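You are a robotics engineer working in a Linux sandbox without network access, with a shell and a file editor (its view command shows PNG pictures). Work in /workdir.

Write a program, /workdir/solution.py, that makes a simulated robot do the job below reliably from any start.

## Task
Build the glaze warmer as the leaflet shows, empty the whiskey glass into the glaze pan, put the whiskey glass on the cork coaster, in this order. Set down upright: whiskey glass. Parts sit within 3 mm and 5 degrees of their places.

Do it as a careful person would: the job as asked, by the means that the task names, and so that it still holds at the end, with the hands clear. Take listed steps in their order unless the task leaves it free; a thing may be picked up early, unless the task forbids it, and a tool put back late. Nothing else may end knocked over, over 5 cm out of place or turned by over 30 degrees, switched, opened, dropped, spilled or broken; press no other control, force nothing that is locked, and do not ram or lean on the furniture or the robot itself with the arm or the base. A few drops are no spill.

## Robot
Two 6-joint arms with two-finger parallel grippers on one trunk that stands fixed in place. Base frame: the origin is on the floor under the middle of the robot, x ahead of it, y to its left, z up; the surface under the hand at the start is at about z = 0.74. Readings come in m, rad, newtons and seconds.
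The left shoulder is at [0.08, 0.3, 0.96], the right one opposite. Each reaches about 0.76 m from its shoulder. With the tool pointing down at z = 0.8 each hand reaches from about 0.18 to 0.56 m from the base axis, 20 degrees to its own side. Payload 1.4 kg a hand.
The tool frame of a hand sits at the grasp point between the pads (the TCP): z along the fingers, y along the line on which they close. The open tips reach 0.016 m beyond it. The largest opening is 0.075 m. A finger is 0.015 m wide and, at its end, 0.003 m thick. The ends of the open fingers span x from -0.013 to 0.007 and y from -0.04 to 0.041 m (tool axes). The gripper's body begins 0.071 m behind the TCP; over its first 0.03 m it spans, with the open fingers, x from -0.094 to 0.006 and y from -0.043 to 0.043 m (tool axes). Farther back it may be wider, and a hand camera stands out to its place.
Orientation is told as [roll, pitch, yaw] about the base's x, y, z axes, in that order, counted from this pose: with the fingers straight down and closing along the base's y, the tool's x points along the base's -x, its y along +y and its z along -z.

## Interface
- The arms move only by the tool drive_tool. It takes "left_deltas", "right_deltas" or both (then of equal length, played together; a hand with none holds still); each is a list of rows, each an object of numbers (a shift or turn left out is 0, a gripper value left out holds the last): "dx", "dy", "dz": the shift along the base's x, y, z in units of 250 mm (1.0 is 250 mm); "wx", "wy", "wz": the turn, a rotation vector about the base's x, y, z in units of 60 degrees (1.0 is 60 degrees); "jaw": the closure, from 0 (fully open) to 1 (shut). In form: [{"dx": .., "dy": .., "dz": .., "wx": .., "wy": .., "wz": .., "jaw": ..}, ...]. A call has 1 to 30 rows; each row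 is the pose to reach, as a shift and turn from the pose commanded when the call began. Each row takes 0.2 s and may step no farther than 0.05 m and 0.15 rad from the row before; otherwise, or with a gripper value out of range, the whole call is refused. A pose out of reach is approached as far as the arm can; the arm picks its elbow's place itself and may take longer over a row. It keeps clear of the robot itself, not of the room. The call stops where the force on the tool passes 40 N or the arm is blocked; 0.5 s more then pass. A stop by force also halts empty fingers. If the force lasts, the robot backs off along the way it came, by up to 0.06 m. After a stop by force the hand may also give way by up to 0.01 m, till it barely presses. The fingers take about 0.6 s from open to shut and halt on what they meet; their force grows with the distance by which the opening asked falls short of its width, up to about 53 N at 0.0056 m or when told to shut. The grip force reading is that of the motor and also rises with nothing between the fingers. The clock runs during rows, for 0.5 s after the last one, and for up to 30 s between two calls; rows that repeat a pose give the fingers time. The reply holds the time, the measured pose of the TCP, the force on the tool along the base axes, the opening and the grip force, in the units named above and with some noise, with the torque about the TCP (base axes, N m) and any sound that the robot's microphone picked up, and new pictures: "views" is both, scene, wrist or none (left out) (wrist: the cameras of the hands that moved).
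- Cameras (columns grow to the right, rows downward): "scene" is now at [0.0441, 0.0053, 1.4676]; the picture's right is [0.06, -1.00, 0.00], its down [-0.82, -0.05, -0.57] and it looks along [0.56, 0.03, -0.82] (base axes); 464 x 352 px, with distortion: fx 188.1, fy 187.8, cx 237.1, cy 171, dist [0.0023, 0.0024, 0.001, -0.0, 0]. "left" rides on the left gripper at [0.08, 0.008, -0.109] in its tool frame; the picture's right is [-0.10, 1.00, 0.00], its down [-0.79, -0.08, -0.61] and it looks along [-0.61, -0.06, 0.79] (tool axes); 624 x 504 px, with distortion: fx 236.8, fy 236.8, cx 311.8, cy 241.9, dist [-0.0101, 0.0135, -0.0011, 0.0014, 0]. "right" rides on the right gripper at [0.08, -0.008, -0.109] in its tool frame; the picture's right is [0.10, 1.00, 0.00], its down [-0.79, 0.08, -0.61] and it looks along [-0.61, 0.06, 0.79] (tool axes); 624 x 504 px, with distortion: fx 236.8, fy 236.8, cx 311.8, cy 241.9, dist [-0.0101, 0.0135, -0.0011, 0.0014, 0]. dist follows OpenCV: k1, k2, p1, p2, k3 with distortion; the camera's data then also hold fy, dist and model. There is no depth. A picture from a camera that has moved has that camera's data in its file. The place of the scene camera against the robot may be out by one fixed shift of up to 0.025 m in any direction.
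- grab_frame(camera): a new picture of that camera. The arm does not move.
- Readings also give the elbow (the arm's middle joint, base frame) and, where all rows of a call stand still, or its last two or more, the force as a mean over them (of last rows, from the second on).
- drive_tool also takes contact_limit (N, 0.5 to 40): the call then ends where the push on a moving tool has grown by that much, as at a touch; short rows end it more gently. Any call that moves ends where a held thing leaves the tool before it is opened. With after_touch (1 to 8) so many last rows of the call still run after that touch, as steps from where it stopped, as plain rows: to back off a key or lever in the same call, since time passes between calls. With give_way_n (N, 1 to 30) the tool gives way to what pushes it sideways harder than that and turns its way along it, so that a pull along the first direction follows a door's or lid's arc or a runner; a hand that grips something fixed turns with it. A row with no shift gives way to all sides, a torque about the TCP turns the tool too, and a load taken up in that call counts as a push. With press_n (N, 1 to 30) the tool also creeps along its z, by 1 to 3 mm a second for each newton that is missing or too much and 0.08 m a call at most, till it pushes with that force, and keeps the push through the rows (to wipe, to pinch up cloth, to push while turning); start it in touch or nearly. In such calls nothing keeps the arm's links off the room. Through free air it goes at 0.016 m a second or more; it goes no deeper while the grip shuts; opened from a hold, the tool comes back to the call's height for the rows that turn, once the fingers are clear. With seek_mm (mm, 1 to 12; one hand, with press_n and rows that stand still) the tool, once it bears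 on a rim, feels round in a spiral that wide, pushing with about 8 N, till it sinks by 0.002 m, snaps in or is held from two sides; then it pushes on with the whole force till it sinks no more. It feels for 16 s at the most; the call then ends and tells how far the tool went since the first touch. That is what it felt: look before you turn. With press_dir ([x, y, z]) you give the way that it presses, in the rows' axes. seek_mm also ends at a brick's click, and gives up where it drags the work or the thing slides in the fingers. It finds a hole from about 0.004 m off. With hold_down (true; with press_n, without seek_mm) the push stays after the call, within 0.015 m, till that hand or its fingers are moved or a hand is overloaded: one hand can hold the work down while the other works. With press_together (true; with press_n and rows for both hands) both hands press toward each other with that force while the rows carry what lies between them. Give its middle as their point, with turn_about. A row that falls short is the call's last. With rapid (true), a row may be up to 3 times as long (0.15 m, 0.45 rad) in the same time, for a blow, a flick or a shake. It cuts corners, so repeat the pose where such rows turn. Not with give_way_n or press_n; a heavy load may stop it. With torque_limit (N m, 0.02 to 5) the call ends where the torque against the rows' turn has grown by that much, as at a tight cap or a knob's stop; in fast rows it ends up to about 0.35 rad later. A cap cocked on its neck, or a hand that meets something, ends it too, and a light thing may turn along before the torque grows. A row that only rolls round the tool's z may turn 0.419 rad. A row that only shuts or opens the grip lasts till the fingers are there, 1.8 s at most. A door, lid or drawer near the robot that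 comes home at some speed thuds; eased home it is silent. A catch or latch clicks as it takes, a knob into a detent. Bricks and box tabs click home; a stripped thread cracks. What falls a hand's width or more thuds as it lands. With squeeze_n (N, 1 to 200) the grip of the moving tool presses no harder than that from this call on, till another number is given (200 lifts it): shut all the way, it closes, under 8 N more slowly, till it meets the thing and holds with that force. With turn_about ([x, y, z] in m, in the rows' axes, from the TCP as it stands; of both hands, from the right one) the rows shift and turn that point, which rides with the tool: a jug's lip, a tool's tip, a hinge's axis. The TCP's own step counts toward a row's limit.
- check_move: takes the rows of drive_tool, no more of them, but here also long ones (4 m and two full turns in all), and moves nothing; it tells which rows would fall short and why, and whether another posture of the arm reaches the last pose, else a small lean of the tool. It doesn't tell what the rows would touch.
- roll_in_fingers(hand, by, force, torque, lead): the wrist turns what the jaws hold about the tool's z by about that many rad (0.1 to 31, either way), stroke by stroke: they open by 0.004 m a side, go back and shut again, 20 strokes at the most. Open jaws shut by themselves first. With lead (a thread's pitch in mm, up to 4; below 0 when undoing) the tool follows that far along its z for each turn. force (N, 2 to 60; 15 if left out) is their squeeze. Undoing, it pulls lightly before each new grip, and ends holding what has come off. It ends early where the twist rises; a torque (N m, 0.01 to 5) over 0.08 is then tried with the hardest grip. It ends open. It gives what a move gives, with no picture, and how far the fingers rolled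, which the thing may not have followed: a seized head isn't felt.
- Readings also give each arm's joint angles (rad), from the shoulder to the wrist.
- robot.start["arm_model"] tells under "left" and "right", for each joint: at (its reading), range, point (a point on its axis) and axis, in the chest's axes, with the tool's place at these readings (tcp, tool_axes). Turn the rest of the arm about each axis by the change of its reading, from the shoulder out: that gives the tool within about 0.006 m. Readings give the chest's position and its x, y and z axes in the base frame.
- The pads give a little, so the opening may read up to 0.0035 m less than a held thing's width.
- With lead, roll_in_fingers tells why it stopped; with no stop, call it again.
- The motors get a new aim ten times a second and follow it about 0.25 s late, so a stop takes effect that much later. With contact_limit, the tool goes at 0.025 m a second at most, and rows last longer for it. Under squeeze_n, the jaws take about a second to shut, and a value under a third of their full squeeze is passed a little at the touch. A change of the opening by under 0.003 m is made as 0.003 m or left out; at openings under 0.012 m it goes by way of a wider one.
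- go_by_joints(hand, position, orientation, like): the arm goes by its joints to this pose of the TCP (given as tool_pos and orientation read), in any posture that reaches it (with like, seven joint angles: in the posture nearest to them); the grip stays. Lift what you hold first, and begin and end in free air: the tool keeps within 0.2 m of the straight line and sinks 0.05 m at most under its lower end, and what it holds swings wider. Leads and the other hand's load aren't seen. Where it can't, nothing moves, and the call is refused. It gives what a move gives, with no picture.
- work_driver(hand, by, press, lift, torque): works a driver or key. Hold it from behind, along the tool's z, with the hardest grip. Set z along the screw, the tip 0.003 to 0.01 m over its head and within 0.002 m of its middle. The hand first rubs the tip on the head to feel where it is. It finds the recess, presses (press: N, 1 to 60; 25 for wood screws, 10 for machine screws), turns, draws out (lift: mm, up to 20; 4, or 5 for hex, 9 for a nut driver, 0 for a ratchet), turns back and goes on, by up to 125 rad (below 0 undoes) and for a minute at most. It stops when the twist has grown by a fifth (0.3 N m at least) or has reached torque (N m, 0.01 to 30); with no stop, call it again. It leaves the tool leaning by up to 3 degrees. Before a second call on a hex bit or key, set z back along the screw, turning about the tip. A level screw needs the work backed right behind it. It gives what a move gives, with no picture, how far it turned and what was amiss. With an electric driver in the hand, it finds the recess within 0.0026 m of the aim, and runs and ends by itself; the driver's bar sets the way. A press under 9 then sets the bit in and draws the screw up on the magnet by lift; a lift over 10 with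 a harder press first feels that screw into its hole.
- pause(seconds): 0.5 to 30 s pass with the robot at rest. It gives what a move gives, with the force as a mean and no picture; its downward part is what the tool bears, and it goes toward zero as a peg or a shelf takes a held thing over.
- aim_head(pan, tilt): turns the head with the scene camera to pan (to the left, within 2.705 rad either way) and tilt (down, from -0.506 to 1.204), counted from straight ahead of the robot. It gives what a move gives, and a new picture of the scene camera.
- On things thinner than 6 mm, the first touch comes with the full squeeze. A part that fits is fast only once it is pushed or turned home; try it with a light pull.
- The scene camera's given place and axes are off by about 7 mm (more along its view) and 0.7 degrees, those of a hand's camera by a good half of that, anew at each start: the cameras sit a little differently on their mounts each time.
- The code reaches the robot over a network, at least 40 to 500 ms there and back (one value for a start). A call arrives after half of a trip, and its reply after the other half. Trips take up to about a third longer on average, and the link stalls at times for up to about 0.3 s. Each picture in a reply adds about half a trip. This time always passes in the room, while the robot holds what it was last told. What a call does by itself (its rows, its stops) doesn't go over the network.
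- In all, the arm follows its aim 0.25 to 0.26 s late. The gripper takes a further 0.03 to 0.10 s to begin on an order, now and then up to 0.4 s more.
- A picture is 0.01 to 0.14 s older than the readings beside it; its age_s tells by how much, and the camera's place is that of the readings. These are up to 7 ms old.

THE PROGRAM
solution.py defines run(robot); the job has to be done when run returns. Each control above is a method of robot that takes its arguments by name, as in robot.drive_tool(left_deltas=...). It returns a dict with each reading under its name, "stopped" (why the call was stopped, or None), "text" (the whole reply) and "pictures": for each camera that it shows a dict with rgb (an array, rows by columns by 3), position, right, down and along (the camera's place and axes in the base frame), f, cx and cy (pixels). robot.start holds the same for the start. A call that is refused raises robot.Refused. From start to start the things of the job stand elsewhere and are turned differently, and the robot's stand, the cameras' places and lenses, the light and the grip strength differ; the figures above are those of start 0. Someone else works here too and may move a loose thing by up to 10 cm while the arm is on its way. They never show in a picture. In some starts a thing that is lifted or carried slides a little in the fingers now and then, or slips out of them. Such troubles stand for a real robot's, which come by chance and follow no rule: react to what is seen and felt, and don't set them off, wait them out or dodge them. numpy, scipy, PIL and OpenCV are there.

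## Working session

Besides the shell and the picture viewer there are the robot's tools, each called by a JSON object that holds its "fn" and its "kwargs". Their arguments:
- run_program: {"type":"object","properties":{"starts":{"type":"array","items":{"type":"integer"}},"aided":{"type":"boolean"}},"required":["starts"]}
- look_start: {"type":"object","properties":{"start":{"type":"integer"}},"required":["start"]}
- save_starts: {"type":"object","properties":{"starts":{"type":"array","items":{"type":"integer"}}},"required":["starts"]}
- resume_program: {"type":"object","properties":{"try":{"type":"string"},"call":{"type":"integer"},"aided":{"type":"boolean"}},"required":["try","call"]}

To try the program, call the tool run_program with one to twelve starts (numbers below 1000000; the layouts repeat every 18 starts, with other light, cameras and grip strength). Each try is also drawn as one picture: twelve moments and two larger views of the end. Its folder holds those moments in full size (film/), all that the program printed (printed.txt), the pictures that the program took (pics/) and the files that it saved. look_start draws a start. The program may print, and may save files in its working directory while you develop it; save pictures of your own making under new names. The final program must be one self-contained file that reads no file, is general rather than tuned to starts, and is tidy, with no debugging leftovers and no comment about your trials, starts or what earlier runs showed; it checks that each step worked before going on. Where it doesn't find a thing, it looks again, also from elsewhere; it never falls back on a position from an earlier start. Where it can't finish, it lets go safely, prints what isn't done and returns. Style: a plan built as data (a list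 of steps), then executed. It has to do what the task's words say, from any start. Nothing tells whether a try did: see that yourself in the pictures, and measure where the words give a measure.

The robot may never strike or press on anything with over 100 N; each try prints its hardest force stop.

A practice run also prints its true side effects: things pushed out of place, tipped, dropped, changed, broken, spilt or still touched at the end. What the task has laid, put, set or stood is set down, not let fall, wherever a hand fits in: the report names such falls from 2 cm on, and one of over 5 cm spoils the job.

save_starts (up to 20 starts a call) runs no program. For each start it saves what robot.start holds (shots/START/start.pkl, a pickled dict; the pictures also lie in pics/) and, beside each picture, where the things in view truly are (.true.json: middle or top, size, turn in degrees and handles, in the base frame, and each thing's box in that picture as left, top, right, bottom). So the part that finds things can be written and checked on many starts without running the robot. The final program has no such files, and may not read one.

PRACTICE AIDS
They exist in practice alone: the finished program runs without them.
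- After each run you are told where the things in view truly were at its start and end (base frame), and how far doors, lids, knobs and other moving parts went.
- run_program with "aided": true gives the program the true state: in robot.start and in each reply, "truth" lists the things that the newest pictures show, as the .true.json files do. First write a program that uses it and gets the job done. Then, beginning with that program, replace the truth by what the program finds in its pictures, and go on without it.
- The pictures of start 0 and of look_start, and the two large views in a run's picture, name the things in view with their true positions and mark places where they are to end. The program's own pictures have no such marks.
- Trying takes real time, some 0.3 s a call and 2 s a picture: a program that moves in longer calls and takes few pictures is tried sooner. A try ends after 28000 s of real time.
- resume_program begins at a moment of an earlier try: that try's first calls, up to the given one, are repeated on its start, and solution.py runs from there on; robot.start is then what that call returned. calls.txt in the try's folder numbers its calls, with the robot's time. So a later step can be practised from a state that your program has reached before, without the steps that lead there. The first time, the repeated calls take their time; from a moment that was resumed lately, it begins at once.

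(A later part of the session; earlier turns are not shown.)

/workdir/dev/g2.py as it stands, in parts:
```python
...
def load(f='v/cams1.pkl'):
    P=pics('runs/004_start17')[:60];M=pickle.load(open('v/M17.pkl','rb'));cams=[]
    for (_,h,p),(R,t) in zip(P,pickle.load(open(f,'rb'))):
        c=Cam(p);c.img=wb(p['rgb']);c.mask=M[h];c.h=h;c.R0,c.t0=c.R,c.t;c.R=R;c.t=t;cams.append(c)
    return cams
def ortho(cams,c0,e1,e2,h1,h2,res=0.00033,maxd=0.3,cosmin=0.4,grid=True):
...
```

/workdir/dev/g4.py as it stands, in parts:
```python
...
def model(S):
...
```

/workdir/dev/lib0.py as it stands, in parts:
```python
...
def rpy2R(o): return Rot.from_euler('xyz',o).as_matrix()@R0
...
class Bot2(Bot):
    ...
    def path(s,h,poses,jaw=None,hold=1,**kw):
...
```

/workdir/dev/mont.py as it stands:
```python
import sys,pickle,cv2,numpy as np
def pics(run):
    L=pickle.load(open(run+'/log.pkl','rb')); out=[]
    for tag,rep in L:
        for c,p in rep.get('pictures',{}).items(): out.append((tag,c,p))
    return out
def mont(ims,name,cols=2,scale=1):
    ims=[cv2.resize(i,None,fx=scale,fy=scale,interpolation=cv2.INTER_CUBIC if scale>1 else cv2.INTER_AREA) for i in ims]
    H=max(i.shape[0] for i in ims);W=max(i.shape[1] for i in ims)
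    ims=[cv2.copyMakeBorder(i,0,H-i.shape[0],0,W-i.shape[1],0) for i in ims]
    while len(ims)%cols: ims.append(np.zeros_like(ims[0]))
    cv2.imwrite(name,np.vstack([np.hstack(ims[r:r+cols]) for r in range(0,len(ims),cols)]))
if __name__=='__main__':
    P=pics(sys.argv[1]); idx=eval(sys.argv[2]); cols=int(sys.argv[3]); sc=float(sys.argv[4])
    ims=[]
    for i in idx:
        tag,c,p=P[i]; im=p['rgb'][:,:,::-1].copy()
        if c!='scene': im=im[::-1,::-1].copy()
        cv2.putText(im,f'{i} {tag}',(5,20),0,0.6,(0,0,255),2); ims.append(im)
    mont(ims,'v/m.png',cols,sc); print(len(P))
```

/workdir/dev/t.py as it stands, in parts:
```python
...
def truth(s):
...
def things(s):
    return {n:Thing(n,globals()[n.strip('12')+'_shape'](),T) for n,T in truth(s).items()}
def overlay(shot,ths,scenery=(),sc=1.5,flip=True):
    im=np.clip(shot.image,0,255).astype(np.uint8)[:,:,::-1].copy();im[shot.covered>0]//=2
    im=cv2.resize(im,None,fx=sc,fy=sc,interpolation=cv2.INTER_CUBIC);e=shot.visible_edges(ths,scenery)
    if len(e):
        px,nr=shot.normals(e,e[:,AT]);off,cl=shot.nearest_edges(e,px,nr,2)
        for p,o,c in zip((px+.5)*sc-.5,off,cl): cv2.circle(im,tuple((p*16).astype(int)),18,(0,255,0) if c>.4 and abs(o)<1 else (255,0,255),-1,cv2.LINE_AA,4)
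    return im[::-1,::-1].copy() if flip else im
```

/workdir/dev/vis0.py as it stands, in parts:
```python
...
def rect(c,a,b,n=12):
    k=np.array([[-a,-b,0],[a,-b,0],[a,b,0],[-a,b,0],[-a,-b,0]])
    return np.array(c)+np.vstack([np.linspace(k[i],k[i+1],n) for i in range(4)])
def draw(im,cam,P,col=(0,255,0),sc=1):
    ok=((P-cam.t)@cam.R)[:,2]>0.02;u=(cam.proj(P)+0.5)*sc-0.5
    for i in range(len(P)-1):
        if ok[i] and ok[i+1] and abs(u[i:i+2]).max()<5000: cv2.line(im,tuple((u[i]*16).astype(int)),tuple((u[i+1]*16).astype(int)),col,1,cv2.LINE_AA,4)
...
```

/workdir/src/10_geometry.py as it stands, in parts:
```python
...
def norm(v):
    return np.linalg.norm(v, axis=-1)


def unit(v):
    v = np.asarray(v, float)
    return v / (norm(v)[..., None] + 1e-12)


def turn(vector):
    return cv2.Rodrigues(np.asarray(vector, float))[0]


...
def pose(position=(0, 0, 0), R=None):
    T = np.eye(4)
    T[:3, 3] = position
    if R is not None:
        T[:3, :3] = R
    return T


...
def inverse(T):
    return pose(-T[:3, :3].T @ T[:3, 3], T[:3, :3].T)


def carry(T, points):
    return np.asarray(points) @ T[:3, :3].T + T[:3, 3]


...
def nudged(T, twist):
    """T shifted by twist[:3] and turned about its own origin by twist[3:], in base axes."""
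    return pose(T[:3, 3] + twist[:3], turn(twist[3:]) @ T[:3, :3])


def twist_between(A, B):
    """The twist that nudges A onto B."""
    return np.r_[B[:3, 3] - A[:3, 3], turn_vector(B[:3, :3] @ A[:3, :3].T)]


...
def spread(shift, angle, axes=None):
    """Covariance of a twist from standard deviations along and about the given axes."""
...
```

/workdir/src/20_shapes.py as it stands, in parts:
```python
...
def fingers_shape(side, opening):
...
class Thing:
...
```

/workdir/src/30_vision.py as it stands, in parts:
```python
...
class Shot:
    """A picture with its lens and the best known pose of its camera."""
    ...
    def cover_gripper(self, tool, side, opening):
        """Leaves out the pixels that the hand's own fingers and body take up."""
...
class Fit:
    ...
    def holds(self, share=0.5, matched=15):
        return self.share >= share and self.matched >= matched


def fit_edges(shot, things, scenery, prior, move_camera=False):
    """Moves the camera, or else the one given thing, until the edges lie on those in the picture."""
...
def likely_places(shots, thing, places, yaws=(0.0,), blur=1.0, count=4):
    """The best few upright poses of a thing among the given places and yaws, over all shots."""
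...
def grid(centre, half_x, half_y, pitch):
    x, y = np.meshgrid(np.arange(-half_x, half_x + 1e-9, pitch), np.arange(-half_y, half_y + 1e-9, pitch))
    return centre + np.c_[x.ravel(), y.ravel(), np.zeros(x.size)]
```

```bash
cd /workdir; cat > src/40_kinematics.py <<'EOF'
# ------------------------------------------------------------------------------------- kinematics

JOINTS = [0, 1, 3, 4, 5, 6]


class Chain:
    """An arm as its motors tell it."""

    def __init__(self, model, chest):
        self.home = np.array(model["at"])[JOINTS]
        self.limits = np.array(model["range"])[JOINTS]
        self.points = carry(chest, np.array(model["point"])[JOINTS])
        self.axes = unit(np.array(model["axis"])[JOINTS]) @ chest[:3, :3].T
        u, _, vt = np.linalg.svd(np.array(model["tool_axes"]).T)
        self.tool = chest @ pose(model["tcp"], u @ vt)

    def forward(self, angles):
        """The tool's pose, and a point on each joint's axis with that axis."""
        R, t, points, axes = np.eye(3), np.zeros(3), np.zeros((6, 3)), np.zeros((6, 3))
        for i, change in enumerate(angles - self.home):
            points[i], axes[i] = R @ self.points[i] + t, R @ self.axes[i]
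            R = R @ turn(self.axes[i] * change)
            t = points[i] - R @ self.points[i]
        return pose(t, R) @ self.tool, points, axes

    def solve(self, target, angles, tolerance=3e-5):
        """Joint angles for a tool pose, or None where it is out of reach."""
        best = np.inf
        for _ in range(40):
            tool, points, axes = self.forward(angles)
            error = np.r_[target[:3, 3] - tool[:3, 3], 0.2 * cv2.Rodrigues(target[:3, :3] @ tool[:3, :3].T)[0][:, 0]]
            if norm(error) < tolerance:
                return angles
            if abs(norm(error) - best) < 0.002 * best < np.inf:
                return None
            best = norm(error)
            rates = np.vstack([np.cross(axes, tool[:3, 3] - points).T, 0.2 * axes.T])
            step = np.linalg.solve(rates.T @ rates + 1e-5 * np.eye(6), rates.T @ error)
            angles = np.clip(angles + step * min(1, 0.5 / (np.abs(step).max() + 1e-12)), *self.limits.T)
        return None

    def slack(self, angles):
        """How far the nearest joint is from its end, or the elbow from being stretched."""
        return min((angles - self.limits[:, 0]).min(), (self.limits[:, 1] - angles).min(), angles[2] - 0.30)


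class Calibration:
    """A Kalman filter for where the tool truly is at given joint readings.

    Its state holds joint offsets, a shift and tilt of the shoulder, a twist of the tool, the sag of
    shoulder and elbow, and a remainder that holds only near the present posture.
    """

    OFFSETS, SHOULDER, TOOL, SAG, LOCAL = slice(0, 6), slice(6, 12), slice(12, 18), slice(18, 20), slice(20, 26)
    LOCAL_SPREAD = np.r_[[0.0015] * 3, [0.003] * 3]

    def __init__(self, chain):
        self.chain = chain
        self.state = np.zeros(26)
        self.covariance = np.diag(np.r_[0.012, 0.012, 0.015, 0.035, 0.035, 0.035,
                                        0.010, 0.010, 0.005, 0.003, 0.003, 0.001,
                                        [0.0015] * 3, [0.003] * 3, 0.02, 0.03, self.LOCAL_SPREAD] ** 2)

    def tool(self, angles, state=None):
        state = self.state if state is None else state
        points = self.chain.forward(angles)[1]
        levers = norm(points[4, :2] - points[[1, 2], :2]) - [0.4, 0.25]
        sag = np.r_[0, state[self.SAG] * levers, 0, 0, 0]
        shoulder = pose(self.chain.points[0])
        tool = self.chain.forward(angles + state[self.OFFSETS] + sag)[0]
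        tool = nudged(shoulder, state[self.SHOULDER]) @ inverse(shoulder) @ tool @ nudged(pose(), state[self.TOOL])
        return nudged(tool, state[self.LOCAL])

    def angles_for(self, target, angles):
        """Joint readings that truly put the tool at a pose, or None where it is out of reach."""
        for _ in range(3):
            error = twist_between(self.tool(angles), self.chain.forward(angles)[0])
            angles = self.chain.solve(nudged(target, error), angles)
            if angles is None:
                break
        return angles

    def rates(self, angles, mount):
        """Twist of the camera per unit of each state."""
        camera = self.tool(angles) @ mount
        return np.array([twist_between(camera, self.tool(angles, self.state + 1e-5 * e) @ mount) / 1e-5
                         for e in np.eye(len(self.state))]).T

    def age(self, distance):
        """Forgets the local remainder as the hand moves on."""
        keep = np.ones(len(self.state))
        keep[self.LOCAL] = 0.97 * np.exp(-distance / 0.2)
        self.state *= keep
        self.covariance *= np.outer(keep, keep)
        self.covariance[self.LOCAL, self.LOCAL] += np.diag((1 - keep[self.LOCAL] ** 2) * self.LOCAL_SPREAD ** 2)

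    def learn(self, rates, fit):
        prior = rates @ self.covariance @ rates.T
        gain = self.covariance @ rates.T @ np.linalg.inv(prior)
        self.state = self.state + gain @ fit.twist
        self.covariance = self.covariance - gain @ (prior - fit.covariance) @ gain.T


EOF
cat > /tmp/a.py <<'EOF'
exec(open('/workdir/dev/t.py').read())
L=pickle.load(open('runs/004_start17/log.pkl','rb'));st=L[-1][1];T=things(17);tr=truth(17);ref=pickle.load(open('v/cams2.pkl','rb'))
def reading(r,h): return pose(r[h+'_tool_pos'],Rotation.from_euler('xyz',r[h+'_orientation']).as_matrix()@FINGERS_DOWN)
reps=[r for t,r in L[:-1] if r['pictures']]
for h,side in(('right',-1),('left',1)):
    ch=Chain(st['arm_model'][h],pose([0,0,.96]));cal=Calibration(ch);shots=[]
    M=np.mean([inverse(reading(r,h))@Shot(r['pictures'][h]).stated for r in reps if h in r['pictures']],0);print(M)
    sh=Shot(st['pictures'][h]);sh.pose=M.copy();f=fit_edges(sh,[Thing('f',fingers_shape(side,.075),pose())],(),spread(.0035,.0035),True);print('mount',f.twist*1000,f.share);mount=sh.pose
    for i,r in enumerate(reps):
        if h not in r['pictures']:continue
        t0=time.time();sh=Shot(r['pictures'][h]);q=ch.solve(sh.stated@inverse(M),np.array(r[h+'_joint angles'])[JOINTS]);cal.age(1)
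        sh.pose=cal.tool(q)@mount;sh.cover_gripper(cal.tool(q),side,.075);J=cal.rates(q,mount)
        f=fit_edges(sh,[T[n] for n in('board','base','rack','plate')],T.values(),J@cal.covariance@J.T,True)
        if f.holds():cal.learn(J,f)
        e=twist_between(pose(ref[i][1],ref[i][0]),sh.pose);shots.append(sh)
        if len(shots)<14:print(i,round(f.share,2),round(f.matched),(f.twist[:3]*1000).round(1),np.degrees(f.twist[3:]).round(2),'vs ref',(e[:3]*1000).round(1),np.degrees(e[3:]).round(2),round(time.time()-t0,2))
    print((cal.state*1000).round(1))
    for n in('can','glass','coaster','pan'):
        t0=time.time();p=likely_places(shots[:4],T[n],grid(tr['board'][:3,3],.25,.36,.003),(0.,),1.5,4);print(n,[round(norm(x[:2,3]-tr[n][:2,3])*1000) for x in p],round(time.time()-t0,1))
    if h=='right':S=shots
for n in('can','glass','coaster','pan','frame1','frame2','plate'):
    E=[]
    for sh in S+shots:
        t=Thing(n,T[n].shape,tr[n].copy());f=fit_edges(sh,[t],[x for x in T.values() if x.name!=n],spread([.005,.005,.0003],[.002,.002,.05]))
        if f.in_view>30 and norm(sh.eye-t.position)<.35:E.append(np.r_[f.twist[:2]*1000,np.degrees(f.twist[5]),f.share])
    E=np.array(E);print(n,len(E),'med',np.median(E,0).round(2),'mad',np.median(np.abs(E-np.median(E,0)),0).round(2),'max',np.abs(E-np.median(E,0)).max(0).round(2))
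mont([overlay(s,list(T.values()),T.values(),1.2) for s in(S[6],S[24],shots[5],shots[15])],'v/m.png',2)
EOF
export OMP_NUM_THREADS=1 OPENBLAS_NUM_THREADS=1; time python3 /tmp/a.py
```

```text
[[ 0.0961 -0.7874 -0.609   0.0798]
 [ 0.9954  0.0762  0.0586 -0.0078]
 [ 0.0003 -0.6118  0.791  -0.1083]
 [ 0.      0.      0.      1.    ]]
mount [ 7.2004  2.0107 -3.1755  1.9238 -0.1193 -2.0635] 0.9969663839058261
0 0.87 324 [-12.    2.1  -4.4] [-2.19 -1.52  3.99] vs ref [-14.9   1.3   7.5] [ 1.01 -0.68  0.34] 0.18
1 0.91 310 [-0.8  1.1  0.8] [-0.16 -0.35  0.25] vs ref [-2.2  3.2 -0.6] [-0.24 -0.3  -0.6 ] 0.1
2 0.91 270 [-0.2  0.1  0.3] [-0.05 -0.12  0.05] vs ref [-2.6  3.9 -1.8] [-0.39 -0.57 -0.75] 0.09
3 0.94 254 [ 1.4 -1.   1.2] [-0.08 -0.29 -0.29] vs ref [-0.2  1.  -0.9] [-0.18 -0.14 -0.06] 0.12
4 0.84 319 [ 1.1 -0.8 -1.3] [ 0.4  -0.19 -0.2 ] vs ref [-4.3 -4.3 -1.8] [ 0.48 -0.64  0.69] 0.17
5 0.88 264 [-0.5 -0.1  1.4] [-0.07  0.17  0.21] vs ref [-10.3  -0.5  -1.2] [-0.14 -1.26  0.17] 0.1
6 0.93 293 [0.6 1.3 0.7] [-0.01  0.12  0.14] vs ref [ 1.1  0.5 -0.3] [0.02 0.12 0.  ] 0.09
7 0.83 264 [-0.7 -0.9 -0.9] [-0.01 -0.17 -0.06] vs ref [-0.9 -0.  -1.8] [-0.09 -0.37  0.01] 0.12
8 0.88 299 [ 0.5 -1.5 -0.3] [ 0.15 -0.02 -0.03] vs ref [ 1.3 -0.1 -0.9] [ 0.09 -0.03  0.08] 0.12
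9 0.91 316 [ 0.4 -0.6 -1.4] [ 0.02 -0.11 -0.14] vs ref [-1.5  0.5  0. ] [ 0.13 -0.14 -0.21] 0.11
10 0.88 287 [-1.   0.8 -0.5] [-0.01  0.09  0.05] vs ref [-0.2  0.1 -1. ] [-0.06 -0.22 -0.  ] 0.12
11 0.87 290 [ 0.7 -0.8 -0.4] [-0.06  0.08 -0.03] vs ref [-0.4  1.5 -0.4] [-0.05 -0.14 -0.34] 0.13
12 0.96 224 [ 0.4 -1.4 -0.5] [-0.16  0.   -0.04] vs ref [ 1.1 -0.7 -0.3] [0.09 0.04 0.15] 0.17
[  8.9   6.7  -6.4 -23.5  31.6 -72.8  -7.2   4.6   0.1  -3.   -8.4   0.1  -0.2   0.2  -1.   -0.6  -2.4  -0.6  17.9  43.    2.2  -0.   -0.1  -0.3   0.5  -2.1]
can [1, 306, 338, 354] 1.0
glass [1, 341, 287, 338] 1.1
coaster [479, 465, 521, 406] 1.0
pan [1, 479, 182, 174] 1.4
[[-0.0986 -0.7871 -0.6089  0.0801]
 [ 0.9951 -0.0776 -0.0608  0.0071]
 [ 0.0006 -0.6119  0.7909 -0.1099]
 [ 0.      0.      0.      1.    ]]
mount [ 0.4129  1.1309 -0.3909 -0.5357 -1.176  -0.0865] 0.9695542496162757
33 0.86 330 [0.7 1.6 0.1] [1.26 0.77 1.22] vs ref [-0.5  0.4 -0.2] [ 0.06 -0.14 -0.19] 0.2
34 0.86 332 [ 0.6 -1.7  0.5] [ 0.26 -0.18  0.17] vs ref [-0.5 -0.2 -0.7] [ 0.08 -0.19  0.02] 0.11
35 0.83 304 [ 0.7  0.9 -0.9] [-0.07  0.13  0.05] vs ref [-0.   0.1 -0.4] [ 0.09 -0.08 -0.13] 0.11
36 0.88 319 [-0.2  1.4 -2.2] [ 0.03 -0.03 -0.16] vs ref [-0.8  1.3 -0.2] [-0.04 -0.12 -0.34] 0.11
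37 0.86 347 [-0.3 -0.6  1.6] [-0.06 -0.03  0.08] vs ref [-0.1 -0.8  0.4] [ 0.13 -0.01  0.19] 0.12
38 0.85 340 [0.6 0.3 0.1] [0.02 0.09 0.18] vs ref [-0.3  0.8 -0.2] [-0.04 -0.1  -0.12] 0.15
39 0.85 286 [-0.3 -0.5  0.5] [-0.22  0.22  0.01] vs ref [ 0.7 -0.5  0.4] [ 0.09  0.02 -0.1 ] 0.1
40 0.86 310 [ 0.4 -0.2  0.2] [-0.21 -0.08  0.1 ] vs ref [-0.1 -0.4  0.8] [ 0.17 -0.03  0.06] 0.1
41 0.83 308 [ 0.1  0.1 -0.3] [-0.04 -0.02 -0.  ] vs ref [-0.4  0.2 -0.7] [ 0.03 -0.21 -0.12] 0.11
42 0.88 284 [ 1.4 -2.2 -0.5] [-0.03 -0.37  0.05] vs ref [ 0.7 -0.9 -0.3] [0.04 0.09 0.  ] 0.1
43 0.87 310 [-0.2  1.2 -0.8] [0.   0.17 0.03] vs ref [-0.  -0.4  1. ] [ 0.21 -0.1  -0.04] 0.11
44 0.9 305 [-0.4  0.8  0.7] [-0.03  0.05  0.1 ] vs ref [-0.9  0.3  0.6] [ 0.04 -0.1  -0.13] 0.12
45 0.86 258 [-0.7 -0.8  0.4] [-0.07 -0.16  0.03] vs ref [ 0.2 -0.5 -0.1] [ 0.03 -0.06 -0.01] 0.12
[ 0.7  2.2 12.2 12.6  4.8 21.6  7.1  1.2  0.7  3.3 -8.6 -0.  -0.1 -0.6 -2.  -2.5 -4.  -0.1 11.9 63.  -0.4 -0.6  0.   0.5  0.2 -2.9]
can [1, 332, 303, 307] 1.1
glass [1, 334, 281, 278] 1.1
coaster [460, 397, 395, 527] 1.1
pan [1, 167, 209, 177] 1.3
can 30 med [0.18 0.08 0.   0.8 ] mad [0.14 0.24 0.   0.05] max [0.81 1.11 0.   0.3 ]
glass 29 med [ 0.13 -0.15  0.    0.81] mad [0.34 0.29 0.   0.05] max [1.06 1.01 0.   0.37]
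coaster 8 med [ 0.03 -0.02 -0.    0.93] mad [0.47 0.22 0.   0.04] max [0.91 1.26 0.   0.14]
pan 22 med [-0.99 -0.14 -0.    0.92] mad [0.37 0.41 0.   0.04] max [1.38 1.01 0.94 0.19]
frame1 14 med [0.21 0.13 0.02 0.72] mad [0.39 0.14 0.07 0.08] max [0.93 2.19 0.19 0.16]
frame2 26 med [0.21 0.17 0.04 0.77] mad [0.27 0.2  0.12 0.09] max [1.01 2.06 0.58 0.23]
plate 20 med [ 0.16 -0.01 -0.07  0.81] mad [0.12 0.06 0.09 0.04] max [0.37 0.74 0.41 0.13]
real	0m29.027s
user	0m28.515s
sys	0m0.400s
```

View /workdir/v/m.png

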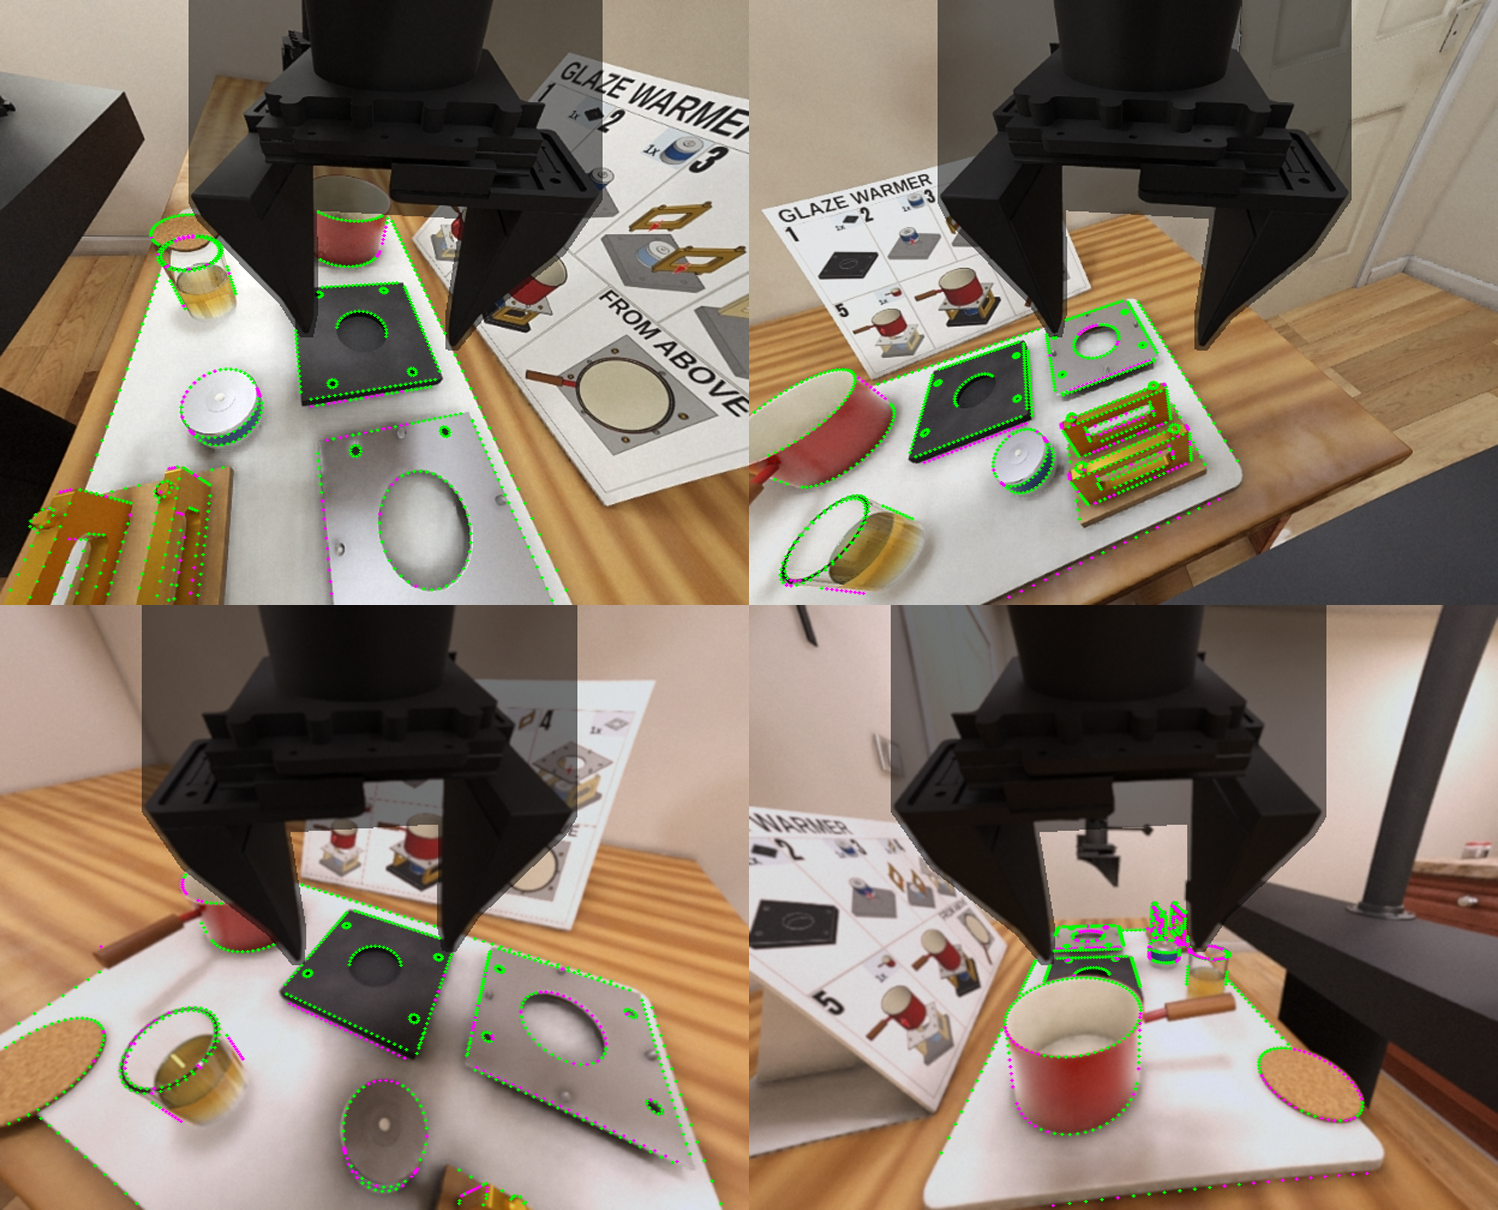

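```bash
cd /workdir; cat > /tmp/a.py <<'EOF'
import sys;sys.path.insert(0,'dev')
from g2 import *
cams=load('v/cams2.pkl')
L=pickle.load(open('runs/004_start17/log.pkl','rb'));reps=[r for t,r in L[:-1] if r['pictures']]
for h in('right','left'):
    M=np.array([(np.array(r['pictures'][h]['position'])-r[h+'_tool_pos'])@rpy2R(r[h+'_orientation']) for r in reps if h in r['pictures']]);print(M.mean(0),M.std(0))
    M=np.array([(np.array(r['pictures'][h]['position'])-r[h+'_tool_pos']) -rpy2R(r[h+'_orientation'])@[.08,.008 if h=='left' else -.008,-.1092] for r in reps if h in r['pictures']]);print(M.mean(0),M.std(0))
ims=[]
G=np.array([.2885,.0821,.79])
for i in (8,12,36+2,48,56):
    c=cams[i];d=c.t-G;d[2]=0;d/=np.linalg.norm(d);ims.append(ortho([c],G,np.cross([0,0,1],d),[0,0,-1],.05,.055,maxd=1,cosmin=-1))
for i in (6,26,30,48,56,58):
    c=cams[i];im=(255*(c.p['rgb'][:,:,::-1]/255)**.6).astype(np.uint8).copy()
    for z,col in((.853,(0,255,0)),(.80,(0,0,255))): draw(im,c,rect([-.13,0,z],.25,.42,40),col)
    ims.append(cv2.resize(im[::-1,::-1],None,fx=.62,fy=.62))
mont(ims,'v/m.png',4)
EOF
python3 /tmp/a.py 2>&1 | grep -v -i -e warn -e nanmed
```

```text
[ 0.0798 -0.0078 -0.1083] [0.0003 0.0004 0.0002]
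[ 0.0006  0.0003 -0.0008] [0.0002 0.0002 0.0002]
[ 0.0801  0.0071 -0.1099] [0.0006 0.0002 0.0003]
[-0.0009 -0.0006  0.0007] [0.0002 0.0002 0.0002]
```

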